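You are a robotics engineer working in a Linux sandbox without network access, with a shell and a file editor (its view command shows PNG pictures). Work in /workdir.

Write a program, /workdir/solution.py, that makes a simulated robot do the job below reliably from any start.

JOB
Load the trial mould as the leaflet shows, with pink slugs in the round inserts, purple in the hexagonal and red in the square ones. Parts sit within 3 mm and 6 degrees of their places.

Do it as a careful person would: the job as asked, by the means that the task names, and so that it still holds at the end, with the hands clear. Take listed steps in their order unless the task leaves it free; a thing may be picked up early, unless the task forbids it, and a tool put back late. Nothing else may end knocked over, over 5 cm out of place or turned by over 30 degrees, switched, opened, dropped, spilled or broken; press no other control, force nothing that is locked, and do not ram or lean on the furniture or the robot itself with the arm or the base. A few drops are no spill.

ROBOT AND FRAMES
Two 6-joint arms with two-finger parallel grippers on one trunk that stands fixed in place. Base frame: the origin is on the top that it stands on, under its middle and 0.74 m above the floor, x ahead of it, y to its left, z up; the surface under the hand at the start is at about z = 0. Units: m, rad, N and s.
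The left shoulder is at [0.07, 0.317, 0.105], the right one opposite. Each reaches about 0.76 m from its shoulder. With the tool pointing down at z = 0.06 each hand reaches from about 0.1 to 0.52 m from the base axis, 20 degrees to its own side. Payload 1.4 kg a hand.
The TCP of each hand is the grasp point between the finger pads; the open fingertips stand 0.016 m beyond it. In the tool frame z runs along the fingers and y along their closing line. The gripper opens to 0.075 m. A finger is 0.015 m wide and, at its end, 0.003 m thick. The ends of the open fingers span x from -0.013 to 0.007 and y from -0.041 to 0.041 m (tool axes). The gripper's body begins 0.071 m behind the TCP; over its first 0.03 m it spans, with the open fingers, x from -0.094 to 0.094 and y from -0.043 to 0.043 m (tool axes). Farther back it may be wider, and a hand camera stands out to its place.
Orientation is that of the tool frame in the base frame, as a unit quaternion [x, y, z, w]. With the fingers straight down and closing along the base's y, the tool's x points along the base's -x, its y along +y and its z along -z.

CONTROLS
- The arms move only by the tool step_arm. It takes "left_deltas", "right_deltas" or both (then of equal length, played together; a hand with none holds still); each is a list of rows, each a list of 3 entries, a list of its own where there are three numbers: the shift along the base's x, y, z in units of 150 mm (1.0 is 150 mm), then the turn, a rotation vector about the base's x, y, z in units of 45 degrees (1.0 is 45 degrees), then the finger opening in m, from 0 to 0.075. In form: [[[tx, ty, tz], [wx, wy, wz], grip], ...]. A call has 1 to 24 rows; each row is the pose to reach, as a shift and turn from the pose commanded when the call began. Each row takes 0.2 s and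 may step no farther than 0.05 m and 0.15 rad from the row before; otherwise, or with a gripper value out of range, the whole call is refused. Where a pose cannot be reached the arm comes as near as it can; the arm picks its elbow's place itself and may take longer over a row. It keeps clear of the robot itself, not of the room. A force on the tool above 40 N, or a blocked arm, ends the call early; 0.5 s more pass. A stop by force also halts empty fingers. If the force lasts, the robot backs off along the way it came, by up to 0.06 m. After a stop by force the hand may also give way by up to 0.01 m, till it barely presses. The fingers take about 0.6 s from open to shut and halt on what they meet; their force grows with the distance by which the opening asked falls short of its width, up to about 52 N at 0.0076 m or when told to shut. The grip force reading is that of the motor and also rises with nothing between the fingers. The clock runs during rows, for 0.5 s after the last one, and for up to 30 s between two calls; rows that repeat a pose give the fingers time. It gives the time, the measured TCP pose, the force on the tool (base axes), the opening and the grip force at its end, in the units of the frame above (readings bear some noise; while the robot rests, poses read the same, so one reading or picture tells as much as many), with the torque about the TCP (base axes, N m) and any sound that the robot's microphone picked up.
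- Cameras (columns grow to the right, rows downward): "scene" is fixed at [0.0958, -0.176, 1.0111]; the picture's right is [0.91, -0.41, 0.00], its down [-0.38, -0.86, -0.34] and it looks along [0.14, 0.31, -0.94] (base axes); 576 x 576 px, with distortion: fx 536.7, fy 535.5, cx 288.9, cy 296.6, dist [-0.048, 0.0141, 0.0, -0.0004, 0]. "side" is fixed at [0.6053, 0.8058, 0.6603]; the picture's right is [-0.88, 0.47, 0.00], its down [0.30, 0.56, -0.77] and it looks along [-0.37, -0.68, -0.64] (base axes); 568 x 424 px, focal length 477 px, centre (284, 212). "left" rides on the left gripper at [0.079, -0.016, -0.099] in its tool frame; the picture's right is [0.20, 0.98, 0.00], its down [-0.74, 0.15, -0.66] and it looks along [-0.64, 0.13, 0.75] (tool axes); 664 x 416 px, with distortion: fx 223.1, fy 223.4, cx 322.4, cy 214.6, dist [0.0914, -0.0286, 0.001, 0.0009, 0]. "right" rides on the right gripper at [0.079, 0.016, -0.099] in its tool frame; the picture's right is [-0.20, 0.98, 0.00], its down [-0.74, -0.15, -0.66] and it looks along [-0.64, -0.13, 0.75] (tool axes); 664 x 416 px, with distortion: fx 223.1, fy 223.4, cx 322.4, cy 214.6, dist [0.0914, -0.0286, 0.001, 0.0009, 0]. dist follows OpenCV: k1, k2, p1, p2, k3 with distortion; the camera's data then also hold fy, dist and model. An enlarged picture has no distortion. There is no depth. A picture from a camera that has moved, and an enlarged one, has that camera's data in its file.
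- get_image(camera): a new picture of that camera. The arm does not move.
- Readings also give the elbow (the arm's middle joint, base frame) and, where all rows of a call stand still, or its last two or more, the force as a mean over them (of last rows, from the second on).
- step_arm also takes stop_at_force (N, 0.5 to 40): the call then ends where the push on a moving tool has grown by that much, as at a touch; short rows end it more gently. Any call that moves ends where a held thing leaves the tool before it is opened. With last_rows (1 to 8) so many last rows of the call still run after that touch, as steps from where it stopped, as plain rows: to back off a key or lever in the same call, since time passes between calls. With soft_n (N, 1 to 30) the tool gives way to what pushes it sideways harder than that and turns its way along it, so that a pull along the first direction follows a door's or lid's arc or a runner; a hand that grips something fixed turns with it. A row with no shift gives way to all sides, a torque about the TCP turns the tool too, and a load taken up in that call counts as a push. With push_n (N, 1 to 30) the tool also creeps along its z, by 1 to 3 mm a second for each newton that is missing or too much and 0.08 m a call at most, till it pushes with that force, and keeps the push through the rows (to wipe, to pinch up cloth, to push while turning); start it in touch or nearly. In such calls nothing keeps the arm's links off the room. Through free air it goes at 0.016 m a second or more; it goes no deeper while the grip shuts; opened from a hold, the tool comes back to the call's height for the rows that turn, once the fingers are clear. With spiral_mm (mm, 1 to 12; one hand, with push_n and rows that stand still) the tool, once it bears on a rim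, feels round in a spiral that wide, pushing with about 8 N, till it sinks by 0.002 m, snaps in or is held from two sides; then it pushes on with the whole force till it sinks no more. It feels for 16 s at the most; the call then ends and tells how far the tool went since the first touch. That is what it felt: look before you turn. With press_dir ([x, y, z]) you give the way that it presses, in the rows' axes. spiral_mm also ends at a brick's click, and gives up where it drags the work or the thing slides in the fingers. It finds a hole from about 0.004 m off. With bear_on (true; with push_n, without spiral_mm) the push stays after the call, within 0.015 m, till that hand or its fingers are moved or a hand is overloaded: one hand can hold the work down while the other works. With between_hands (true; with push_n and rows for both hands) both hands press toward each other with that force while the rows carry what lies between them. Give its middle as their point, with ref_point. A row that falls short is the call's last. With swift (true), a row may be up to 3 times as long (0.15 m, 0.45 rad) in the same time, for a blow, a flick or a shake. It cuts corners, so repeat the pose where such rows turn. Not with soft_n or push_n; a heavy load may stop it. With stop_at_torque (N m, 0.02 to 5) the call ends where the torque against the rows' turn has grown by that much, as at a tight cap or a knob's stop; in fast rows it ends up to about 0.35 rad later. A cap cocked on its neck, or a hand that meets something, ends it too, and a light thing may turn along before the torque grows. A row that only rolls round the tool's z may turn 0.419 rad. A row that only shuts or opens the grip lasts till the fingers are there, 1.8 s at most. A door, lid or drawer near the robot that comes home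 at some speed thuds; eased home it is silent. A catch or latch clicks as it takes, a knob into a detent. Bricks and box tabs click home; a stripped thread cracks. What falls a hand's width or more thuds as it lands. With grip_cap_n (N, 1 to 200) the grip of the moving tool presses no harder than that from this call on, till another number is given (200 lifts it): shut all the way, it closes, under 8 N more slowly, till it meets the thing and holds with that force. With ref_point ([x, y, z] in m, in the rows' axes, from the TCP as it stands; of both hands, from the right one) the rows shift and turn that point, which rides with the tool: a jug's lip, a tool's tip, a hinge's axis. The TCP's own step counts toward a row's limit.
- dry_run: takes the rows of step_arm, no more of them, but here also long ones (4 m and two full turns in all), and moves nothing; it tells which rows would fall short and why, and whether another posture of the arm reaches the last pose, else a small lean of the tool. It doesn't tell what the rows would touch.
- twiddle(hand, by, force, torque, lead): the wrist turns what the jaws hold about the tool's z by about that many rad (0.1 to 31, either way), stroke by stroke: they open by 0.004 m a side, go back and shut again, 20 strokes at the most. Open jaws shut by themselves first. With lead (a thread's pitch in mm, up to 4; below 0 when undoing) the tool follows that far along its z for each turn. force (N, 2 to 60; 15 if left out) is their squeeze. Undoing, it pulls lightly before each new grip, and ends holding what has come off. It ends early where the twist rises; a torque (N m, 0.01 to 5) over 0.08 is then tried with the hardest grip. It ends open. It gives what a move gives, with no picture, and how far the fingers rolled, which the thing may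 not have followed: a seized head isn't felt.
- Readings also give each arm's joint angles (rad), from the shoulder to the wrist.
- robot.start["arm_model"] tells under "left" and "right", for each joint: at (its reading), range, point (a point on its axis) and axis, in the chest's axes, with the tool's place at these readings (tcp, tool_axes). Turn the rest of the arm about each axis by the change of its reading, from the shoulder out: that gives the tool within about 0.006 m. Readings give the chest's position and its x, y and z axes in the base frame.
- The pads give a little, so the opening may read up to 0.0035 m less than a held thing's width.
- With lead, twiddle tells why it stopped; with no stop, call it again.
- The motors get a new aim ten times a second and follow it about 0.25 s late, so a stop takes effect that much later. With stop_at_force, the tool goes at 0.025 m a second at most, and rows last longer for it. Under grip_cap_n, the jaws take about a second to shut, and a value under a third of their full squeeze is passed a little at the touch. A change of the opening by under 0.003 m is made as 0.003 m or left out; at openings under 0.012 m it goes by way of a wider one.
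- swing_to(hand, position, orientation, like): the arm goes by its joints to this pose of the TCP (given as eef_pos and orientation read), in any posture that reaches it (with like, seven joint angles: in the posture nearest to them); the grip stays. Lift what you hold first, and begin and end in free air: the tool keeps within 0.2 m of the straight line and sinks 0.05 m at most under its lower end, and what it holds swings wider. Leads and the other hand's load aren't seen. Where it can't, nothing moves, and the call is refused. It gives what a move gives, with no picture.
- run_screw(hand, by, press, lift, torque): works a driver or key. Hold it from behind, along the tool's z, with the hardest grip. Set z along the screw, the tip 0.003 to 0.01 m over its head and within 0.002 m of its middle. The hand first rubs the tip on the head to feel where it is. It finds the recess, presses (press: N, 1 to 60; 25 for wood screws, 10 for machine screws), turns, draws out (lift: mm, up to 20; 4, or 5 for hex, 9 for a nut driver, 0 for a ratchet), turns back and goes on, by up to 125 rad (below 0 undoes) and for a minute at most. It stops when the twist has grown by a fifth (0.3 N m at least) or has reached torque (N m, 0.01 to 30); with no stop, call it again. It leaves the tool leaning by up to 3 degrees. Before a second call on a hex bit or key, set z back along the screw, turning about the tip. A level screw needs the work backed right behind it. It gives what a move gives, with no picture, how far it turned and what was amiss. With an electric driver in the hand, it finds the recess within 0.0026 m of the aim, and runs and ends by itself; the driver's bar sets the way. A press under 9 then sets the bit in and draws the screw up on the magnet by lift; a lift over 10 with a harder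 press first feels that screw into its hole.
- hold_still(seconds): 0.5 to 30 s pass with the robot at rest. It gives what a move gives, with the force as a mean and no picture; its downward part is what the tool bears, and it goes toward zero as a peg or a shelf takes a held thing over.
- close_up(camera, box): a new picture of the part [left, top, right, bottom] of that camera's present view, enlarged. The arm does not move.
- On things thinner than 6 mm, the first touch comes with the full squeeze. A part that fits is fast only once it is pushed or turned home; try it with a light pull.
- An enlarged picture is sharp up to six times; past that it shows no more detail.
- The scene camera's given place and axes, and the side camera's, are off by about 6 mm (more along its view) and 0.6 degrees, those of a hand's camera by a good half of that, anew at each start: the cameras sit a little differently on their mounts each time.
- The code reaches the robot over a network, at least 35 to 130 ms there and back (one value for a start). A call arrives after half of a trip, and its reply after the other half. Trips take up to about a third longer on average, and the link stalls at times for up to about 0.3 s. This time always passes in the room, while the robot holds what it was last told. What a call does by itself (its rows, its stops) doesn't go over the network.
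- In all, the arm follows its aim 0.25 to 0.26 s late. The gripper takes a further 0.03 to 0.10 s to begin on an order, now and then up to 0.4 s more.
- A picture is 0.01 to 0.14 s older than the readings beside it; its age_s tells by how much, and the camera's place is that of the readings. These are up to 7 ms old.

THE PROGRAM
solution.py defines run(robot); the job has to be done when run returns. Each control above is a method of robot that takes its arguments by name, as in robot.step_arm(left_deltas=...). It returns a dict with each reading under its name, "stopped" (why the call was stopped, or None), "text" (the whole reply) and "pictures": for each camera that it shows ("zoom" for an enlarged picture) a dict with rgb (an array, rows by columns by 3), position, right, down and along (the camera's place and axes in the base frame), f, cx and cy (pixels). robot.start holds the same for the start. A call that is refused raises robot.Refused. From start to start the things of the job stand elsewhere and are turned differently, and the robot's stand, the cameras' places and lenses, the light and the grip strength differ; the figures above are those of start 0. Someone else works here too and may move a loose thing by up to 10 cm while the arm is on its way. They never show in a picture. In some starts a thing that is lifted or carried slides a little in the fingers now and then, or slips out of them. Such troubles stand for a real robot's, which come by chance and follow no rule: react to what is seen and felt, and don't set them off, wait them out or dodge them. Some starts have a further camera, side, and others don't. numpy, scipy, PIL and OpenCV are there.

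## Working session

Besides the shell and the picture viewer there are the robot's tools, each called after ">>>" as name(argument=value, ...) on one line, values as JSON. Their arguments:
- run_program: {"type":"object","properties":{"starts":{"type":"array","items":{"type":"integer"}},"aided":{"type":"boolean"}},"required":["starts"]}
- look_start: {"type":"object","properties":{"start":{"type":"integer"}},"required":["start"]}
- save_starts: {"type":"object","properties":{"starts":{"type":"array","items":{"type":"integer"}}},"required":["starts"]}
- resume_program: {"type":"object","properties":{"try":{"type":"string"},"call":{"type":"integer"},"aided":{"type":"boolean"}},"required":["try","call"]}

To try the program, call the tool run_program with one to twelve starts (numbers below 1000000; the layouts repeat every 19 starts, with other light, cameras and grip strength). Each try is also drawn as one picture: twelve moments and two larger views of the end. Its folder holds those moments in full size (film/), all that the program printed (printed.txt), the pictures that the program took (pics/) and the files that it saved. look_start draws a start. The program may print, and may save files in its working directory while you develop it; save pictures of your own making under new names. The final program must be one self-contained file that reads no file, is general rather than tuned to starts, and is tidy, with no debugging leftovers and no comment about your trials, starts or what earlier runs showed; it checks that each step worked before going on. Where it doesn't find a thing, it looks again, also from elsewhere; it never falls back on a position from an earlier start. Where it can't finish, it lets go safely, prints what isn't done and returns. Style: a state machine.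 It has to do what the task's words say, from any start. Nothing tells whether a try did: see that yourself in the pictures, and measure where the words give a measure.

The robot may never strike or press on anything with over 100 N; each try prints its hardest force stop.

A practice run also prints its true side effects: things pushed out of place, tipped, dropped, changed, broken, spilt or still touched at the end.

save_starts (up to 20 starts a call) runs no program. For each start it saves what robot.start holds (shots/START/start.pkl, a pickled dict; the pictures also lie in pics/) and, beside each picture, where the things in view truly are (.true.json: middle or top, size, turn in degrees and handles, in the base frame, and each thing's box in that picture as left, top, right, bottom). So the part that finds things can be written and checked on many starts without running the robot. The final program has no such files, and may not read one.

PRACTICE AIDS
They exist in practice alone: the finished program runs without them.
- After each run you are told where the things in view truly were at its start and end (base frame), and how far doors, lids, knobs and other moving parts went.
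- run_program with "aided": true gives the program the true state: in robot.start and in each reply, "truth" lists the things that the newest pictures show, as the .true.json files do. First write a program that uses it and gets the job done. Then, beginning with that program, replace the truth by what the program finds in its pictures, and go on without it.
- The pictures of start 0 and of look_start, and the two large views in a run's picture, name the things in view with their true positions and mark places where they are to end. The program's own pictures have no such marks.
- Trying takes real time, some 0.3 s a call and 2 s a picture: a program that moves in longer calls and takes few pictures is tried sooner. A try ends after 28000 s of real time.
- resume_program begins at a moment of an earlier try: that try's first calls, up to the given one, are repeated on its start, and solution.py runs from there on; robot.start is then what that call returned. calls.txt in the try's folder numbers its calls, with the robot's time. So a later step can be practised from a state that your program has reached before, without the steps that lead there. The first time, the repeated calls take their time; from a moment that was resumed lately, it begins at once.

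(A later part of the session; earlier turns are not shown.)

>>> run_program(starts=[100,101,102,103,104,110], aided=true)

```text
start 100: the program ran to its end; ended at 666 s after 579 calls; force stops 0; side effects: none; picture: runs/014_start100/film.png
truly, at the start (base frame, m): mould base middle [0.217, -0.353, 0.014], turned -107.0 degrees; round insert middle [0.199, -0.19, 0.014], turned -103.0 degrees; silicone slug middle [0.137, -0.665, 0.015], turned -111.0 degrees; hexagonal insert middle [0.191, -0.051, 0.014], turned -46.0 degrees; round insert middle [0.267, -0.055, 0.014], turned -85.0 degrees; silicone slug middle [0.203, -0.633, 0.015], turned -111.0 degrees; silicone slug middle [0.176, -0.564, 0.015], turned -111.0 degrees; square insert middle [0.282, -0.133, 0.014], turned -79.0 degrees; silicone slug middle [0.184, -0.683, 0.015], turned -111.0 degrees; square insert middle [0.109, -0.163, 0.014], turned -82.0 degrees; silicone slug middle [0.156, -0.615, 0.015], turned -111.0 degrees; guide pin middle [0.453, -0.171, 0.041], turned -106.0 degrees; hexagonal insert middle [0.278, -0.19, 0.014], turned -83.0 degrees; guide pin middle [0.439, -0.217, 0.041], turned -106.0 degrees; guide pin middle [0.425, -0.263, 0.041], turned -106.0 degrees; guide pin middle [0.412, -0.309, 0.041], turned -106.0 degrees
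truly, at the end (base frame, m): mould base middle [0.217, -0.352, 0.014], turned -107.0 degrees; silicone slug middle [0.258, -0.313, 0.041], turned -41.0 degrees; hexagonal insert middle [0.243, -0.361, 0.028], turned -107.0 degrees; silicone slug middle [0.243, -0.362, 0.041], turned -69.0 degrees; silicone slug middle [0.19, -0.346, 0.041], turned -115.0 degrees; square insert middle [0.229, -0.409, 0.028], turned -107.0 degrees; silicone slug middle [0.229, -0.408, 0.041], turned -55.0 degrees; square insert middle [0.175, -0.392, 0.028], turned 163.0 degrees; silicone slug middle [0.175, -0.393, 0.041], turned -116.0 degrees; guide pin middle [0.289, -0.285, 0.041], turned -119.0 degrees; hexagonal insert middle [0.19, -0.345, 0.028], turned -167.0 degrees; guide pin middle [0.24, -0.449, 0.041], turned -156.0 degrees; guide pin middle [0.194, -0.256, 0.041], turned -124.0 degrees; guide pin middle [0.144, -0.42, 0.041], turned 159.0 degrees; silicone slug middle [0.205, -0.298, 0.041], turned -83.0 degrees; top plate middle [0.217, -0.353, 0.07], turned -107.0 degrees
579 calls, 661 s, 1 remarks
214 ! PICK: the red slug is not where it was

start 101: the program ran to its end; ended at 1132 s after 1068 calls; force stops 0; side effects: none; picture: runs/014_start101/film.png
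truly, at the start (base frame, m): mould base middle [0.23, -0.365, 0.014], turned -91.0 degrees; round insert middle [0.197, -0.141, 0.014], turned -100.0 degrees; silicone slug middle [0.167, -0.644, 0.015], turned -115.0 degrees; hexagonal insert middle [0.067, -0.105, 0.014], turned -103.0 degrees; round insert middle [0.263, -0.056, 0.014], turned -104.0 degrees; silicone slug middle [0.235, -0.616, 0.015], turned -115.0 degrees; silicone slug middle [0.212, -0.546, 0.015], turned -115.0 degrees; square insert middle [0.305, -0.129, 0.014], turned -52.0 degrees; silicone slug middle [0.212, -0.665, 0.015], turned -115.0 degrees; square insert middle [0.123, -0.098, 0.014], turned -124.0 degrees; silicone slug middle [0.189, -0.595, 0.015], turned -115.0 degrees; guide pin middle [0.442, -0.009, 0.041], turned -101.0 degrees; hexagonal insert middle [0.401, -0.32, 0.014], turned -61.0 degrees; guide pin middle [0.433, -0.056, 0.041], turned -101.0 degrees; guide pin middle [0.424, -0.103, 0.041], turned -101.0 degrees; guide pin middle [0.415, -0.15, 0.041], turned -101.0 degrees
truly, at the end (base frame, m): mould base middle [0.23, -0.365, 0.014], turned -91.0 degrees; round insert middle [0.202, -0.315, 0.028], turned 157.0 degrees; silicone slug middle [0.258, -0.316, 0.041], turned -54.0 degrees; hexagonal insert middle [0.202, -0.364, 0.028], turned 89.0 degrees; round insert middle [0.259, -0.316, 0.028], turned -153.0 degrees; silicone slug middle [0.259, -0.365, 0.041], turned -106.0 degrees; silicone slug middle [0.201, -0.365, 0.041], turned -115.0 degrees; square insert middle [0.257, -0.416, 0.028], turned -91.0 degrees; silicone slug middle [0.257, -0.415, 0.041], turned -25.0 degrees; square insert middle [0.201, -0.415, 0.028], turned 179.0 degrees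; silicone slug middle [0.202, -0.415, 0.041], turned -100.0 degrees; guide pin middle [0.281, -0.28, 0.041], turned -139.0 degrees; hexagonal insert middle [0.258, -0.366, 0.028], turned -31.0 degrees; guide pin middle [0.278, -0.452, 0.041], turned 170.0 degrees; guide pin middle [0.178, -0.45, 0.041], turned 79.0 degrees; guide pin middle [0.181, -0.278, 0.041], turned -118.0 degrees
1068 calls, 1205 s, 10 remarks
163 ! PICK: the square insert has left the fingers
217 ! PICK: the square insert has left the fingers
245 ! PICK: the square insert has left the fingers
418 ! INSERT: the purple slug does not go in
639 ! ALIGN: the purple slug has slid in the fingers
732 ! INSERT: the red slug does not go in
781 ! INSERT: the red slug does not go in

start 102: the program ran to its end; ended at 606 s after 561 calls; force stops 0; side effects: none; picture: runs/014_start102/film.png
truly, at the start (base frame, m): mould base middle [0.281, -0.307, 0.014], turned -83.0 degrees; round insert middle [0.163, -0.257, 0.014], turned -80.0 degrees; silicone slug middle [0.191, -0.585, 0.015], turned -107.0 degrees; hexagonal insert middle [0.13, -0.049, 0.014], turned -47.0 degrees; round insert middle [0.453, 0.01, 0.014], turned -104.0 degrees; silicone slug middle [0.254, -0.548, 0.015], turned -107.0 degrees; silicone slug middle [0.222, -0.482, 0.015], turned -107.0 degrees; square insert middle [0.365, -0.069, 0.014], turned -50.0 degrees; silicone slug middle [0.239, -0.599, 0.015], turned -107.0 degrees; square insert middle [0.195, -0.075, 0.014], turned -117.0 degrees; silicone slug middle [0.206, -0.533, 0.015], turned -107.0 degrees; guide pin middle [0.467, -0.096, 0.041], turned -93.0 degrees; hexagonal insert middle [0.269, -0.12, 0.014], turned -119.0 degrees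; guide pin middle [0.464, -0.144, 0.041], turned -93.0 degrees; guide pin middle [0.462, -0.192, 0.041], turned -93.0 degrees; guide pin middle [0.459, -0.24, 0.041], turned -93.0 degrees
truly, at the end (base frame, m): mould base middle [0.281, -0.307, 0.014], turned -83.0 degrees; round insert middle [0.248, -0.26, 0.028], turned -43.0 degrees; hexagonal insert middle [0.253, -0.31, 0.028], turned -143.0 degrees; round insert middle [0.303, -0.254, 0.028], turned -137.0 degrees; silicone slug middle [0.252, -0.31, 0.041], turned -72.0 degrees; square insert middle [0.315, -0.353, 0.028], turned -83.0 degrees; square insert middle [0.259, -0.36, 0.028], turned -173.0 degrees; guide pin middle [0.321, -0.216, 0.041], turned -71.0 degrees; hexagonal insert middle [0.309, -0.303, 0.028], turned -143.0 degrees; guide pin middle [0.241, -0.398, 0.041], turned -165.0 degrees; guide pin middle [0.221, -0.227, 0.041], turned -98.0 degrees; guide pin middle [0.34, -0.387, 0.041], turned -54.0 degrees; silicone slug middle [0.247, -0.261, 0.041], turned -56.0 degrees; top plate middle [0.281, -0.308, 0.07], turned -83.0 degrees; dial thermometer middle [0.28, -0.307, 0.084], turned -146.0 degrees; raw silicone box middle [0.675, 0.2, 0.08], turned -88.0 degrees
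561 calls, 617 s, 0 remarks

start 103: the program ran to its end; ended at 900 s after 792 calls; force stops 0; side effects: none; picture: runs/014_start103/film.png
truly, at the start (base frame, m): mould base middle [0.238, 0.362, 0.014], turned -93.0 degrees; round insert middle [0.259, 0.567, 0.014], turned -78.0 degrees; silicone slug middle [0.12, 0.041, 0.015], turned -83.0 degrees; hexagonal insert middle [0.075, 0.637, 0.014], turned -42.0 degrees; round insert middle [0.289, 0.689, 0.014], turned -79.0 degrees; silicone slug middle [0.163, 0.1, 0.015], turned -83.0 degrees; silicone slug middle [0.107, 0.148, 0.015], turned -83.0 degrees; square insert middle [0.148, 0.499, 0.014], turned -87.0 degrees; silicone slug middle [0.17, 0.047, 0.015], turned -83.0 degrees; square insert middle [0.072, 0.495, 0.014], turned -122.0 degrees; silicone slug middle [0.113, 0.094, 0.015], turned -83.0 degrees; guide pin middle [0.448, 0.631, 0.041], turned -101.0 degrees; hexagonal insert middle [0.295, 0.512, 0.014], turned -102.0 degrees; guide pin middle [0.439, 0.584, 0.041], turned -101.0 degrees; guide pin middle [0.43, 0.537, 0.041], turned -101.0 degrees; guide pin middle [0.421, 0.49, 0.041], turned -101.0 degrees
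truly, at the end (base frame, m): mould base middle [0.238, 0.362, 0.014], turned -93.0 degrees; round insert middle [0.213, 0.413, 0.028], turned -88.0 degrees; silicone slug middle [0.269, 0.41, 0.041], turned 18.0 degrees; hexagonal insert middle [0.266, 0.36, 0.028], turned -153.0 degrees; round insert middle [0.269, 0.41, 0.028], turned -106.0 degrees; silicone slug middle [0.265, 0.359, 0.041], turned -11.0 degrees; silicone slug middle [0.21, 0.364, 0.041], turned 81.0 degrees; square insert middle [0.263, 0.31, 0.028], turned 177.0 degrees; silicone slug middle [0.262, 0.31, 0.041], turned -28.0 degrees; square insert middle [0.207, 0.313, 0.028], turned 177.0 degrees; silicone slug middle [0.207, 0.315, 0.041], turned 19.0 degrees; guide pin middle [0.283, 0.273, 0.041], turned -101.0 degrees; hexagonal insert middle [0.21, 0.363, 0.028], turned -93.0 degrees; guide pin middle [0.293, 0.445, 0.041], turned -102.0 degrees; guide pin middle [0.192, 0.45, 0.041], turned -93.0 degrees; guide pin middle [0.183, 0.278, 0.041], turned -102.0 degrees
792 calls, 942 s, 3 remarks
156 ! INSERT: the hexagonal insert does not go in
219 ! PICK: the hexagonal insert is not where it was
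579 ! PICK: the guide pin has left the fingers

start 104: the program ran to its end; ended at 702 s after 651 calls; force stops 0; side effects: none; picture: runs/014_start104/film.png
truly, at the start (base frame, m): mould base middle [0.222, -0.339, 0.014], turned -103.0 degrees; round insert middle [0.195, -0.184, 0.014], turned -113.0 degrees; silicone slug middle [0.166, -0.654, 0.015], turned -77.0 degrees; hexagonal insert middle [0.151, -0.045, 0.014], turned -90.0 degrees; round insert middle [0.334, -0.012, 0.014], turned -64.0 degrees; silicone slug middle [0.202, -0.59, 0.015], turned -77.0 degrees; silicone slug middle [0.141, -0.548, 0.015], turned -77.0 degrees; square insert middle [0.339, -0.212, 0.014], turned -99.0 degrees; silicone slug middle [0.215, -0.642, 0.015], turned -77.0 degrees; square insert middle [0.32, -0.118, 0.014], turned -96.0 degrees; silicone slug middle [0.154, -0.601, 0.015], turned -77.0 degrees; guide pin middle [0.458, -0.095, 0.041], turned -96.0 degrees; hexagonal insert middle [0.28, -0.191, 0.014], turned -87.0 degrees; guide pin middle [0.453, -0.142, 0.041], turned -96.0 degrees; guide pin middle [0.447, -0.19, 0.041], turned -96.0 degrees; guide pin middle [0.442, -0.238, 0.041], turned -96.0 degrees
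truly, at the end (base frame, m): mould base middle [0.222, -0.339, 0.014], turned -103.0 degrees; round insert middle [0.206, -0.284, 0.028], turned -155.0 degrees; silicone slug middle [0.26, -0.297, 0.041], turned 1.0 degrees; hexagonal insert middle [0.249, -0.345, 0.028], turned -163.0 degrees; round insert middle [0.26, -0.297, 0.028], turned -104.0 degrees; silicone slug middle [0.25, -0.345, 0.041], turned -27.0 degrees; silicone slug middle [0.194, -0.335, 0.041], turned -50.0 degrees; square insert middle [0.183, -0.382, 0.028], turned 167.0 degrees; silicone slug middle [0.238, -0.395, 0.041], turned -46.0 degrees; square insert middle [0.238, -0.394, 0.028], turned -103.0 degrees; silicone slug middle [0.183, -0.383, 0.041], turned -74.0 degrees; guide pin middle [0.289, -0.266, 0.041], turned -92.0 degrees; hexagonal insert middle [0.194, -0.333, 0.028], turned -43.0 degrees; guide pin middle [0.252, -0.434, 0.041], turned -155.0 degrees; guide pin middle [0.192, -0.244, 0.041], turned -118.0 degrees; guide pin middle [0.155, -0.412, 0.041], turned 171.0 degrees
651 calls, 721 s, 1 remarks
367 ! INSERT: the red slug does not go in

start 110: the program ran to its end; ended at 615 s after 504 calls; force stops 0; side effects: none; picture: runs/014_start110/film.png
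truly, at the start (base frame, m): mould base middle [0.281, 0.412, 0.014], turned -78.0 degrees; round insert middle [0.154, 0.511, 0.014], turned -89.0 degrees; silicone slug middle [0.156, 0.122, 0.015], turned -88.0 degrees; hexagonal insert middle [0.335, 0.711, 0.014], turned -64.0 degrees; round insert middle [0.308, 0.65, 0.014], turned -116.0 degrees; silicone slug middle [0.205, 0.178, 0.015], turned -88.0 degrees; silicone slug middle [0.153, 0.23, 0.015], turned -88.0 degrees; square insert middle [0.371, 0.655, 0.014], turned -93.0 degrees; silicone slug middle [0.206, 0.124, 0.015], turned -88.0 degrees; square insert middle [0.176, 0.61, 0.014], turned -100.0 degrees; silicone slug middle [0.155, 0.176, 0.015], turned -88.0 degrees; guide pin middle [0.486, 0.709, 0.041], turned -103.0 degrees; hexagonal insert middle [0.313, 0.562, 0.014], turned -91.0 degrees; guide pin middle [0.475, 0.662, 0.041], turned -103.0 degrees; guide pin middle [0.463, 0.615, 0.041], turned -103.0 degrees; guide pin middle [0.452, 0.568, 0.041], turned -103.0 degrees
truly, at the end (base frame, m): mould base middle [0.281, 0.412, 0.014], turned -78.0 degrees; silicone slug middle [0.244, 0.456, 0.041], turned 17.0 degrees; hexagonal insert middle [0.309, 0.418, 0.028], turned -138.0 degrees; round insert middle [0.244, 0.455, 0.028], turned -158.0 degrees; silicone slug middle [0.254, 0.405, 0.041], turned -30.0 degrees; silicone slug middle [0.31, 0.417, 0.041], turned -62.0 degrees; square insert middle [0.319, 0.368, 0.028], turned -168.0 degrees; silicone slug middle [0.319, 0.368, 0.041], turned -33.0 degrees; silicone slug middle [0.265, 0.357, 0.041], turned -61.0 degrees; guide pin middle [0.215, 0.486, 0.041], turned -100.0 degrees; hexagonal insert middle [0.254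, 0.406, 0.028], turned -139.0 degrees; guide pin middle [0.313, 0.506, 0.041], turned -152.0 degrees; guide pin middle [0.348, 0.338, 0.041], turned -114.0 degrees; guide pin middle [0.25, 0.318, 0.041], turned -108.0 degrees; silicone slug middle [0.299, 0.466, 0.041], turned -46.0 degrees; top plate middle [0.281, 0.413, 0.07], turned -78.0 degrees
504 calls, 599 s, 0 remarks
```

```bash
cd /workdir; ls runs | tail -6
```

```text
014_start100
014_start101
014_start102
014_start103
014_start104
014_start110
```

```bash
cd /workdir && cp solution.py /workdir/dev/sol_014.py; for s in 100 101 102 103 104 110; do echo == $s; awk '/PICK lid/{p=1} p' runs/014_start$s/notes.txt | grep -v "inspect.*\(slug\|insert\|pin\)" | cut -c1-120; done | head -190; ls runs/014_start100/film
```

```text
== 100
513 PICK lid t=589
515  pick lid q0.73 s0.84 c0.89 at(416 -524 1.9|0.4) d(-0.5 0.5 1.0|0.4 -0.2)
517  pick lid q0.76 s0.79 c0.88 at(417 -525 2.5|0.4) d(0.6 -0.3 0.6|0.0 -0.0)
521  grip lid 0.0638
522 CARRY lid t=598
523  hold lid q0.68 s0.77 c0.00 at(418 -526 82.5|0.1) d(0.3 0.4 -1.0|0.2 0.1)
526 ALIGN lid t=602
527  hold lid q0.77 s0.77 c0.00 at(214 -353 90.6|0.6) d(0.0 -0.0 -0.0|0.0 0.0)
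527  sight mould q0.69 s0.11 c0.00 at(219 -355 1.9|2.0) d(1.9 -1.1 1.9|2.0 -0.2)
527  miss 6.1651
529  hold lid q0.79 s0.77 c0.00 at(218 -353 75.5|1.8) d(-0.0 0.0 -0.0|0.0 0.0)
529  sight mould q0.69 s0.10 c0.00 at(221 -354 -0.5|2.3) d(1.3 0.7 -2.5|0.3 0.1)
529  miss 0.8716
529 INSERT lid t=605
530  left 18.4081 2.2611 -1.0
531  left2 17.6304
532 ALIGN lid t=609
533  hold lid q0.79 s0.77 c0.00 at(216 -351 71.9|0.3) d(-0.6 0.3 0.1|1.4 -0.0)
533  sight mould q0.73 s0.10 c0.00 at(220 -356 1.3|2.5) d(-0.8 -1.5 1.9|0.5 -0.2)
533  miss 4.3578
535  hold lid q0.80 s0.77 c0.00 at(216 -354 75.7|1.8) d(-0.0 -0.0 0.0|0.0 0.0)
535  sight mould q0.70 s0.10 c0.00 at(220 -357 1.1|2.8) d(0.0 -1.1 -0.3|0.4 -0.2)
535  miss 2.5148
536 INSERT lid t=613
537  left 16.7967 3.0097 -1.0
538  left2 16.2108
539 ALIGN lid t=617
540  hold lid q0.80 s0.77 c0.00 at(214 -353 72.7|0.7) d(-0.6 0.3 0.1|1.5 -0.1)
540  sight mould q0.75 s0.10 c0.00 at(220 -357 2.0|3.1) d(-0.1 0.1 1.0|0.3 -0.1)
540  miss 3.9277
542  hold lid q0.80 s0.77 c0.00 at(215 -353 76.0|2.5) d(-0.0 -0.0 0.0|0.0 -0.0)
542  sight mould q0.68 s0.09 c0.00 at(220 -357 1.7|3.3) d(0.7 0.1 -0.4|0.2 0.1)
542  miss 3.011
543 INSERT lid t=621
544  left 3.7199 0.5343 -1.0
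547  left2 2.0324
549 CHECK lid t=631
550  check lid q0.84 s0.70 c0.00 at(218 -355 53.5|0.0) d(0.4 0.1 -1.1|3.3 0.5)
550 CHOOSE  t=631
551  plan seatings 10.0 9.8599
551 PICK thermometer t=632
554  pick thermometer q0.70 s0.94 c0.78 at(396 -366 9.3|1.5) d(-0.9 1.7 1.6|1.4 -0.2)
556  pick thermometer q0.84 s0.91 c0.74 at(398 -365 9.1|0.2) d(1.5 0.3 -0.3|1.6 -2.5)
560  grip thermometer 0.0371
561 CARRY thermometer t=643
562  hold thermometer q0.91 s0.76 c0.00 at(399 -367 103.6|0.7) d(0.5 -1.5 0.4|0.5 1.3)
564 ALIGN thermometer t=646
566  hold thermometer q0.93 s0.76 c0.00 at(221 -357 103.7|0.4) d(0.0 0.1 0.0|0.1 0.8)
566  sight lid q0.73 s0.68 c0.00 at(218 -354 53.2|0.4) d(-2.4 2.3 0.2|0.4 0.2)
566  miss 5.9111
569  hold thermometer q0.94 s0.75 c0.00 at(216 -354 92.1|0.3) d(-0.1 -0.0 -0.1|0.1 0.8)
569  sight lid q0.76 s0.66 c0.00 at(218 -354 53.5|0.4) d(0.0 0.7 0.3|0.0 0.2)
569  miss 2.1896
570 INSERT thermometer t=650
571  left 1.8659 1.4202 -1.0
573 CHECK thermometer t=656
574  check thermometer q0.87 s0.89 c0.00 at(219 -354 67.9|0.3) d(0.8 -0.7 1.5|0.3 0.1)
574 CHOOSE  t=656
574 REVIEW  t=656
577  sight mould q0.75 s0.83 c0.00 at(217 -355 0.3|0.1) d(-1.4 -1.0 0.3|0.1 -0.2)
577  inspect lid q0.77 s0.77 c0.94 at(217 -355 53.4|0.1) d(-0.1 0.0 0.1|0.2 0.1)
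578  inspect thermometer q0.79 s0.88 c0.95 at(217 -355 67.4|0.4) d(0.3 -0.4 1.1|0.5 0.3)
578 CHOOSE  t=660
578 FINISH thermometer t=660
== 101
1016 PICK lid t=1149
1018  pick lid q0.71 s0.80 c0.90 at(391 -554 1.4|0.3) d(-0.3 -0.4 -0.7|0.2 -0.3)
1020  pick lid q0.76 s0.80 c0.88 at(390 -554 1.3|0.2) d(-0.8 0.2 -0.1|0.0 -0.1)
1022  grip lid 0.0639
1023 CARRY lid t=1157
1024  hold lid q0.71 s0.76 c0.00 at(388 -553 82.8|0.4) d(-0.3 0.0 0.4|0.0 -0.0)
1027 ALIGN lid t=1161
1028  hold lid q0.79 s0.77 c0.00 at(222 -362 85.0|0.6) d(0.2 0.1 -2.7|0.5 0.0)
1028  sight mould q0.68 s0.09 c0.00 at(222 -364 1.5|1.5) d(1.6 -0.4 1.5|1.5 -0.2)
1028  miss 3.4831
1029 INSERT lid t=1163
1030  left 2.6448 0.7138 -1.0
1032 CHECK lid t=1168
1033  check lid q0.82 s0.72 c0.00 at(221 -364 54.1|0.1) d(-0.0 -0.8 -0.4|1.5 -0.1)
1033 CHOOSE  t=1169
1034  plan seatings 10.0 9.6822
1034 PICK thermometer t=1169
1037  pick thermometer q0.70 s0.95 c0.81 at(395 -204 10.4|1.8) d(-1.7 -2.4 0.5|1.3 -0.3)
1039  pick thermometer q0.85 s0.91 c0.77 at(396 -205 10.7|0.4) d(0.6 -0.2 0.3|2.0 -2.9)
1044  grip thermometer 0.037
1045 CARRY thermometer t=1181
1046  hold thermometer q0.88 s0.73 c0.00 at(398 -204 103.4|0.8) d(0.2 0.2 -0.1|0.4 -0.0)
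1048 ALIGN thermometer t=1186
1050  hold thermometer q0.88 s0.74 c0.00 at(222 -363 103.4|0.3) d(-0.2 -0.0 -0.0|0.3 -0.0)
1050  sight lid q0.70 s0.50 c0.00 at(220 -365 52.9|1.3) d(-2.0 -1.0 -0.1|1.3 -0.1)
1050  miss 5.4064
1053  hold thermometer q0.92 s0.73 c0.00 at(217 -365 90.4|1.0) d(0.1 0.1 0.3|0.3 -0.0)
1053  sight lid q0.71 s0.47 c0.00 at(220 -364 52.9|1.4) d(0.3 0.4 0.0|0.3 0.1)
1053  miss 3.2892
1056  hold thermometer q0.90 s0.73 c0.00 at(219 -365 89.8|1.6) d(-0.1 0.0 -0.1|0.1 0.0)
1056  sight lid q0.72 s0.47 c0.00 at(220 -364 52.9|1.4) d(0.1 0.1 0.0|0.1 0.1)
1056  miss 0.9891
1059 INSERT thermometer t=1195
1060  left 1.7859 0.6909 1.1267
1062 CHECK thermometer t=1199
1063  check thermometer q0.80 s0.90 c0.00 at(220 -364 67.9|0.5) d(0.0 0.9 2.0|1.2 -0.3)
1063 CHOOSE  t=1200
1063 REVIEW  t=1200
1066  sight mould q0.73 s0.82 c0.00 at(220 -363 0.3|0.4) d(-1.8 1.3 0.3|0.4 0.2)
1066  inspect lid q0.69 s0.74 c0.96 at(220 -363 53.3|0.3) d(-0.1 0.1 -0.0|0.1 -0.1)
1067  inspect thermometer q0.84 s0.92 c0.94 at(219 -363 67.9|0.2) d(-0.6 0.1 1.6|0.4 0.0)
1067 CHOOSE  t=1204
1067 FINISH thermometer t=1204
== 102
507 PICK lid t=563
509  pick lid q0.80 s0.76 c0.89 at(459 -509 1.8|0.5) d(0.0 -0.5 1.3|0.2 0.0)
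511  pick lid q0.77 s0.77 c0.87 at(459 -510 1.9|0.5) d(-0.5 -1.0 0.1|0.1 -0.2)
516  grip lid 0.0638
517 CARRY lid t=572
518  hold lid q0.76 s0.77 c0.00 at(457 -510 83.9|0.3) d(-0.0 -0.2 0.4|0.1 -0.0)
520 ALIGN lid t=576
521  hold lid q0.79 s0.77 c0.00 at(282 -309 88.9|0.6) d(0.0 -0.0 -0.0|0.0 0.0)
521  sight mould q0.68 s0.10 c0.00 at(289 -307 -0.2|0.4) d(1.8 0.1 -0.2|0.4 -0.2)
521  miss 8.1763
523  hold lid q0.80 s0.77 c0.00 at(290 -307 74.1|0.4) d(0.0 -0.0 -0.0|0.0 0.0)
523  sight mould q0.81 s0.08 c0.00 at(289 -307 0.5|0.4) d(-0.3 0.4 0.7|0.1 0.1)
523  miss 1.6108
525 INSERT lid t=581
526  left 1.9621 0.5726 -1.0
528 CHECK lid t=585
529  check lid q0.82 s0.69 c0.00 at(288 -307 53.9|0.2) d(-0.3 -0.2 0.4|0.2 -0.1)
529 CHOOSE  t=586
530  plan seatings 15.0 15.0821
530 PICK thermometer t=586
533  pick thermometer q0.77 s0.94 c0.77 at(464 -297 9.2|0.1) d(-0.4 0.8 0.7|0.3 -0.3)
535  pick thermometer q0.88 s0.89 c0.71 at(463 -296 9.7|0.3) d(-0.3 0.8 0.5|0.3 -0.6)
537  grip thermometer 0.0368
538 CARRY thermometer t=595
539  hold thermometer q0.87 s0.71 c0.00 at(465 -298 104.0|0.9) d(0.8 -0.7 1.1|0.4 0.1)
541 ALIGN thermometer t=599
543  hold thermometer q0.91 s0.71 c0.00 at(289 -302 104.5|0.8) d(-0.1 -0.1 -0.3|0.4 -0.2)
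543  sight lid q0.72 s0.44 c0.00 at(288 -309 53.3|1.2) d(-0.7 -2.2 0.3|1.2 -0.4)
543  miss 7.7818
546  hold thermometer q0.91 s0.71 c0.00 at(285 -309 91.2|0.9) d(0.0 -0.0 -0.0|0.0 -0.1)
546  sight lid q0.69 s0.45 c0.00 at(288 -309 53.0|1.2) d(0.1 0.1 -0.2|0.2 0.1)
546  miss 3.21
549  hold thermometer q0.91 s0.71 c0.00 at(288 -309 91.0|1.4) d(-0.0 -0.1 -0.0|0.1 -0.1)
549  sight lid q0.68 s0.45 c0.00 at(288 -308 53.1|1.1) d(0.2 0.5 0.0|0.1 0.2)
549  miss 1.0948
552 INSERT thermometer t=607
553  left 0.1052 0.6407 1.8509
555 CHECK thermometer t=611
556  check thermometer q0.83 s0.87 c0.00 at(288 -307 67.7|0.3) d(-0.4 0.7 1.6|1.1 0.0)
556 CHOOSE  t=612
556 REVIEW  t=612
559  sight mould q0.74 s0.84 c0.00 at(286 -308 0.4|0.2) d(-2.9 0.5 0.4|0.2 -0.0)
559  inspect lid q0.72 s0.77 c0.95 at(287 -308 53.4|0.1) d(-0.1 -0.0 -0.0|0.1 -0.0)
560  inspect thermometer q0.81 s0.87 c0.94 at(286 -308 67.5|0.3) d(-0.4 -0.0 1.1|0.3 0.3)
560 CHOOSE  t=616
560 FINISH thermometer t=616
== 103
740 PICK lid t=887
742  pick lid q0.70 s0.77 c0.90 at(410 226 1.5|0.3) d(1.7 -1.2 1.4|0.3 -0.1)
744  pick lid q0.71 s0.75 c0.88 at(409 225 1.6|0.3) d(-0.7 -0.6 0.1|0.0 -0.1)
746  grip lid 0.0637
747 CARRY lid t=893
748  hold lid q0.71 s0.72 c0.00 at(408 225 82.4|0.3) d(-0.5 -0.7 -0.2|0.1 -0.1)
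751 ALIGN lid t=897
752  hold lid q0.78 s0.72 c0.00 at(246 360 89.6|0.0) d(0.0 -0.0 -0.0|0.0 0.0)
752  sight mould q0.81 s0.07 c0.00 at(245 360 0.4|0.2) d(1.7 1.0 0.4|0.2 -0.3)
752  miss 4.9791
754  hold lid q0.77 s0.72 c0.00 at(242 360 74.6|0.3) d(0.0 -0.0 0.0|0.0 -0.0)
754  sight mould q0.76 s0.08 c0.00 at(246 361 0.5|1.5) d(0.8 1.3 0.1|1.4 0.1)
754  miss 3.2697
756 INSERT lid t=902
757  left 2.7718 0.8922 -1.0
759 CHECK lid t=906
760  check lid q0.77 s0.66 c0.00 at(245 360 53.7|0.1) d(0.5 -0.9 0.2|1.6 0.1)
760 CHOOSE  t=907
761  plan seatings 10.0 9.689
761 PICK thermometer t=907
764  pick thermometer q0.69 s0.95 c0.81 at(416 431 8.8|1.6) d(0.5 1.4 0.7|1.3 -0.4)
766  pick thermometer q0.83 s0.92 c0.78 at(417 432 9.2|0.3) d(0.4 0.4 0.4|1.9 1.8)
768  grip thermometer 0.0368
769 CARRY thermometer t=918
770  hold thermometer q0.83 s0.77 c0.00 at(417 431 103.7|0.6) d(0.1 0.2 0.2|0.3 0.7)
772 ALIGN thermometer t=921
774  hold thermometer q0.84 s0.77 c0.00 at(247 359 103.5|0.5) d(0.1 -0.0 0.0|0.2 0.5)
774  sight lid q0.69 s0.49 c0.00 at(245 361 53.1|0.7) d(-1.5 0.2 0.1|0.7 0.3)
774  miss 5.0664
777  hold thermometer q0.91 s0.77 c0.00 at(242 360 91.5|0.3) d(0.0 -0.0 0.1|0.1 0.3)
777  sight lid q0.74 s0.45 c0.00 at(245 361 52.5|1.0) d(-0.1 -0.1 -0.6|0.4 -0.1)
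777  miss 2.7774
780  hold thermometer q0.91 s0.77 c0.00 at(244 362 91.2|1.3) d(-0.0 -0.0 0.0|0.0 0.3)
00_0s.png
01_24s.png
02_58s.png
03_82s.png
04_110s.png
05_151s.png
06_218s.png
07_270s.png
08_334s.png
09_415s.png
10_573s.png
11_666s.png
```

View /workdir/runs/014_start100/film.png

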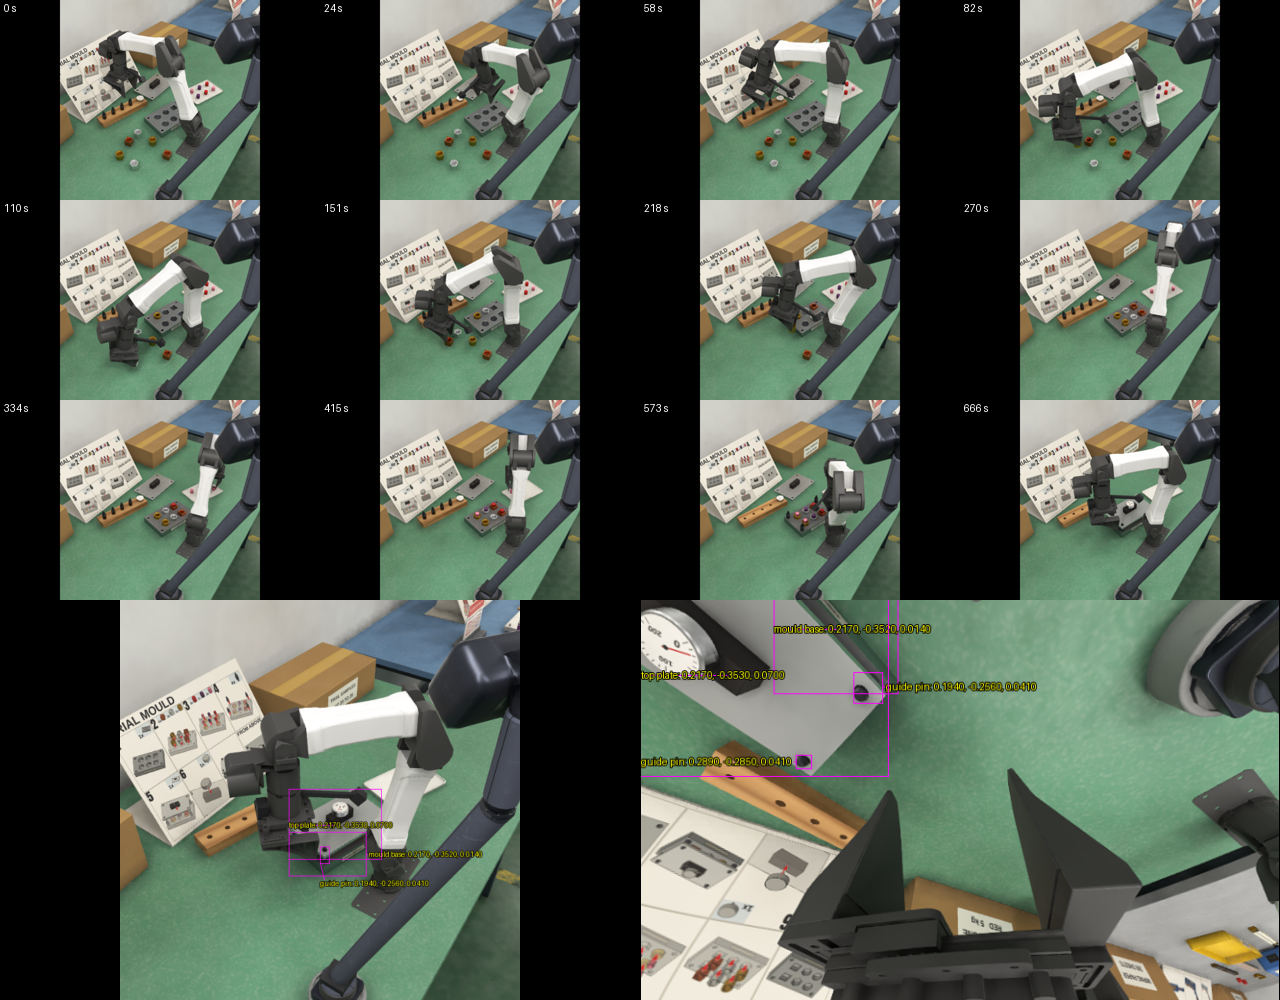

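```bash
cd /workdir && nt(){ echo "== $1 $2"; awk -v a=$2 -v b=$3 '$1>=a && $1<=b' runs/014_start$1/notes.txt | grep -v "inspect\|recognise.*q0.[0-5]" | cut -c1-110; }; nt 101 385 420; nt 101 448 470;  nt 104 338 368; nt 103 130 157
```

```text
== 101 385
386  pick purple slug q0.88 s0.84 c0.95 at(225 -616 4.5|0.4) d(-0.5 -0.8 3.3|0.5 0.9)
388  pick purple slug q0.92 s0.82 c0.96 at(224 -615 4.7|0.5) d(-0.6 1.0 0.2|0.1 -0.9)
390  grip purple slug 0.0168
391 CARRY purple slug t=542
392  hold purple slug q0.93 s0.48 c0.00 at(223 -612 89.4|0.3) d(-0.1 0.1 0.4|0.2 0.2)
394 ALIGN purple slug t=546
396  hold purple slug q0.94 s0.48 c0.00 at(251 -367 90.2|0.3) d(0.1 -0.0 -0.1|0.0 0.1)
396  sight mould q0.69 s0.69 c0.00 at(221 -364 0.2|0.1) d(0.5 -0.6 0.2|0.1 -0.1)
396  miss 13.4178
399  hold purple slug q0.95 s0.48 c0.00 at(246 -363 48.3|0.2) d(0.0 -0.0 -0.0|0.1 0.1)
399  sight mould q0.67 s0.72 c0.00 at(220 -363 0.5|0.0) d(-0.6 0.5 0.3|0.2 0.2)
399  miss 2.4366
402  hold purple slug q0.95 s0.48 c0.00 at(248 -363 46.4|0.2) d(-0.0 0.0 0.0|0.0 0.2)
402  sight mould q0.67 s0.71 c0.00 at(220 -363 0.3|0.0) d(0.0 0.2 -0.2|0.0 -0.0)
402  miss 0.6628
402 INSERT purple slug t=555
403  left 5.9377 2.0841 4.0
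404 ALIGN purple slug t=558
406  hold purple slug q0.95 s0.48 c0.00 at(250 -364 46.4|0.2) d(-0.0 0.0 0.0|0.0 0.1)
406  sight mould q0.66 s0.71 c0.00 at(221 -364 0.6|0.2) d(0.0 -0.6 0.3|0.1 -0.1)
406  miss 2.3038
408 INSERT purple slug t=561
409  left 5.2805 0.8482 4.0
410 ALIGN purple slug t=563
412  hold purple slug q0.95 s0.48 c0.00 at(247 -364 46.7|0.7) d(0.0 0.0 -0.0|0.0 0.1)
412  sight mould q0.67 s0.71 c0.00 at(221 -363 0.1|0.2) d(0.0 0.4 -0.4|0.0 0.2)
412  miss 2.7943
415  hold purple slug q0.95 s0.48 c0.00 at(248 -362 48.0|0.3) d(-0.0 -0.0 0.0|0.0 0.1)
415  sight mould q0.57 s0.71 c0.00 at(221 -363 0.3|0.3) d(0.3 -0.0 0.1|0.4 0.0)
415  miss 0.8386
416 INSERT purple slug t=568
417  left 5.0464 0.9973 4.0
418 ! INSERT: the purple slug does not go in
418 RECOVER purple slug t=570
419 REVIEW  t=571
== 101 448
448 ALIGN purple slug t=598
450  hold purple slug q0.94 s0.47 c0.00 at(248 -365 89.8|0.4) d(0.3 -0.1 -0.2|0.1 0.1)
450  sight mould q0.68 s0.72 c0.00 at(221 -363 0.3|0.1) d(1.5 0.2 0.1|0.3 0.3)
450  miss 13.0632
453  hold purple slug q0.95 s0.47 c0.00 at(250 -363 46.9|0.1) d(0.0 -0.0 -0.0|0.1 0.1)
453  sight mould q0.65 s0.71 c0.00 at(221 -363 0.3|0.1) d(-0.7 0.2 0.1|0.1 0.0)
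453  miss 1.4356
454 INSERT purple slug t=604
455  left 7.1816 1.5575 4.0
456 ALIGN purple slug t=606
458  hold purple slug q0.94 s0.47 c0.00 at(252 -366 45.7|0.2) d(0.0 0.0 0.0|0.0 0.0)
458  sight mould q0.66 s0.70 c0.00 at(221 -363 0.5|0.1) d(-0.0 -0.7 0.2|0.0 -0.2)
458  miss 5.9352
461  hold purple slug q0.95 s0.47 c0.00 at(247 -363 48.5|0.1) d(-0.0 0.0 0.0|0.0 0.0)
461  sight mould q0.59 s0.71 c0.00 at(220 -363 0.2|0.4) d(-0.2 0.9 -0.3|0.3 0.2)
461  miss 1.3752
462 INSERT purple slug t=611
463  left 7.7685 1.2498 4.0
464 ALIGN purple slug t=613
466  hold purple slug q0.95 s0.47 c0.00 at(245 -363 46.8|0.9) d(-0.2 0.1 0.1|0.8 0.1)
466  sight mould q0.66 s0.72 c0.00 at(221 -363 0.6|0.2) d(0.3 -0.8 0.4|0.2 -0.2)
466  miss 6.039
469  hold purple slug q0.95 s0.47 c0.00 at(249 -362 48.2|0.4) d(0.0 -0.0 -0.0|0.0 0.0)
469  sight mould q0.67 s0.71 c0.00 at(221 -363 0.1|0.0) d(0.1 0.4 -0.5|0.1 0.1)
469  miss 1.6553
== 104 338
338 CARRY red slug t=410
339  hold red slug q0.93 s0.50 c0.00 at(162 -602 89.3|0.2) d(0.7 1.2 0.1|0.2 -0.2)
341 ALIGN red slug t=413
343  hold red slug q0.96 s0.50 c0.00 at(195 -381 90.3|0.7) d(0.0 -0.0 -0.0|0.0 -0.2)
343  sight mould q0.71 s0.58 c0.00 at(231 -339 -0.4|0.2) d(-1.0 -0.4 -0.4|0.2 0.0)
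343  miss 13.3773
346  hold red slug q0.93 s0.51 c0.00 at(190 -379 48.2|0.7) d(-0.0 0.2 0.1|0.1 -0.1)
346  sight mould q0.67 s0.56 c0.00 at(231 -339 -0.9|0.3) d(0.0 -0.4 -0.5|0.4 -0.0)
346  miss 4.0622
349  hold red slug q0.93 s0.51 c0.00 at(192 -382 45.7|0.8) d(-0.0 -0.1 -0.0|0.1 -0.2)
349  sight mould q0.69 s0.54 c0.00 at(231 -339 -0.6|0.1) d(-0.0 0.5 0.2|0.3 0.1)
349  miss 0.7817
349 INSERT red slug t=421
350  left 6.8875 1.31 2.8631
351 ALIGN red slug t=423
353  hold red slug q0.94 s0.52 c0.00 at(194 -384 46.3|0.7) d(0.0 0.0 0.0|0.1 -0.1)
353  sight mould q0.67 s0.55 c0.00 at(231 -339 -0.3|0.0) d(0.2 -0.4 0.3|0.0 -0.3)
353  miss 2.715
356  hold red slug q0.94 s0.51 c0.00 at(191 -383 46.6|0.1) d(-0.0 -0.1 -0.1|0.1 -0.2)
356  sight mould q0.68 s0.55 c0.00 at(231 -339 -0.6|0.2) d(0.2 0.0 -0.3|0.2 0.0)
356  miss 0.9446
358 INSERT red slug t=428
359  left 6.4007 1.3695 2.8814
360 ALIGN red slug t=430
362  hold red slug q0.92 s0.51 c0.00 at(193 -384 46.6|0.3) d(-0.0 -0.0 0.0|0.2 -0.0)
362  sight mould q0.68 s0.54 c0.00 at(231 -339 -0.2|0.1) d(-0.3 0.5 0.4|0.1 0.2)
362  miss 3.6533
365  hold red slug q0.91 s0.51 c0.00 at(193 -380 47.1|0.5) d(0.0 -0.0 -0.0|0.1 0.1)
365  sight mould q0.66 s0.55 c0.00 at(231 -339 -0.4|0.2) d(0.1 0.1 -0.3|0.1 0.0)
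365  miss 0.3848
365 INSERT red slug t=434
366  left 7.2853 1.4073 2.8526
367 ! INSERT: the red slug does not go in
367 RECOVER red slug t=436
368 REVIEW  t=437
== 103 130
131  hold hexagonal insert q0.86 s0.68 c0.00 at(271 358 33.9|0.3) d(-0.1 0.0 0.1|0.1 0.1)
131  sight mould q0.76 s0.61 c0.00 at(245 360 0.1|0.1) d(-0.0 -0.2 0.0|0.1 0.1)
131  miss 2.0784
134 INSERT hexagonal insert t=165
135  left 10.8728 1.8662 3.7734
136  left2 10.4607
137 ALIGN hexagonal insert t=169
139  hold hexagonal insert q0.88 s0.68 c0.00 at(276 359 31.9|1.4) d(0.5 0.1 0.1|1.2 0.1)
139  sight mould q0.76 s0.66 c0.00 at(245 359 0.2|0.1) d(0.1 -0.3 0.1|0.0 -0.0)
139  miss 4.2846
142  hold hexagonal insert q0.88 s0.68 c0.00 at(273 358 33.3|0.4) d(-0.0 -0.0 0.0|0.0 -0.0)
142  sight mould q0.77 s0.67 c0.00 at(245 359 -0.0|0.1) d(-0.4 -0.3 -0.2|0.1 -0.1)
142  miss 1.5521
143 INSERT hexagonal insert t=175
144  left 10.7447 2.4331 3.8581
145  left2 9.4638
146 ALIGN hexagonal insert t=179
148  hold hexagonal insert q0.85 s0.68 c0.00 at(271 356 32.4|1.1) d(-0.3 -0.0 0.1|0.7 0.1)
148  sight mould q0.77 s0.67 c0.00 at(245 359 0.4|0.1) d(0.2 -0.1 0.4|0.0 0.0)
148  miss 3.6949
151  hold hexagonal insert q0.88 s0.68 c0.00 at(272 358 34.8|0.4) d(0.0 -0.0 -0.0|0.0 -0.0)
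151  sight mould q0.74 s0.62 c0.00 at(245 359 0.4|0.2) d(-0.0 0.4 -0.1|0.2 0.2)
151  miss 1.9647
153 INSERT hexagonal insert t=185
154  left 10.2663 1.3032 3.9541
155  left2 9.9506
156 ! INSERT: the hexagonal insert does not go in
156 RECOVER hexagonal insert t=189
157 REVIEW  t=191
```

```bash
cd /workdir && for s in 100 101 102 103 104 110; do echo == $s; grep -E "^ *[0-9]+ ([A-Z]|!)" runs/014_start$s/notes.txt | awk '{st=$2; if(st=="INSERT"){n++; last=$3" "$4; c=$1} if(st=="ALIGN" && prev=="INSERT") printf "stall %s@%s; ", last,c; if(st=="SET_DOWN") printf "SETDOWN %s@%s; ",$3,$1;  if(st=="SURVEY") printf "SURVEY@%s %s; ",$1,$3; prev=st} END{print n" inserts"}'; done
```

```text
== 100
SURVEY@17 t=26; SURVEY@244 t=327; stall lid t=605@529; stall lid t=613@536; 20 inserts
== 101
SURVEY@17 t=24; SURVEY@178 t=228; SURVEY@231 t=309; SURVEY@259 t=360; stall purple slug@402; stall purple slug@408; stall purple slug@454; stall purple slug@462; stall purple slug@511; stall purple slug@521; stall purple slug@569; stall purple slug@576; stall purple slug@624; stall purple slug@635; SETDOWN purple@666; stall red slug@715; stall red slug@723; stall red slug@761; stall red slug@769; stall red slug@814; stall red slug@823; 40 inserts
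== 102
SURVEY@17 t=23; 18 inserts
== 103
SURVEY@17 t=27; stall hexagonal insert@134; stall hexagonal insert@143; SURVEY@238 t=294; stall purple slug@384; stall purple slug@464; stall purple slug@469; SURVEY@480 t=597; SURVEY@530 t=664; SURVEY@610 t=756; 24 inserts
== 104
SURVEY@17 t=24; stall red slug@269; stall red slug@349; stall red slug@358; stall red slug@398; stall red slug@405; SETDOWN lid@595; 24 inserts
== 110
SURVEY@17 t=25; 18 inserts
```

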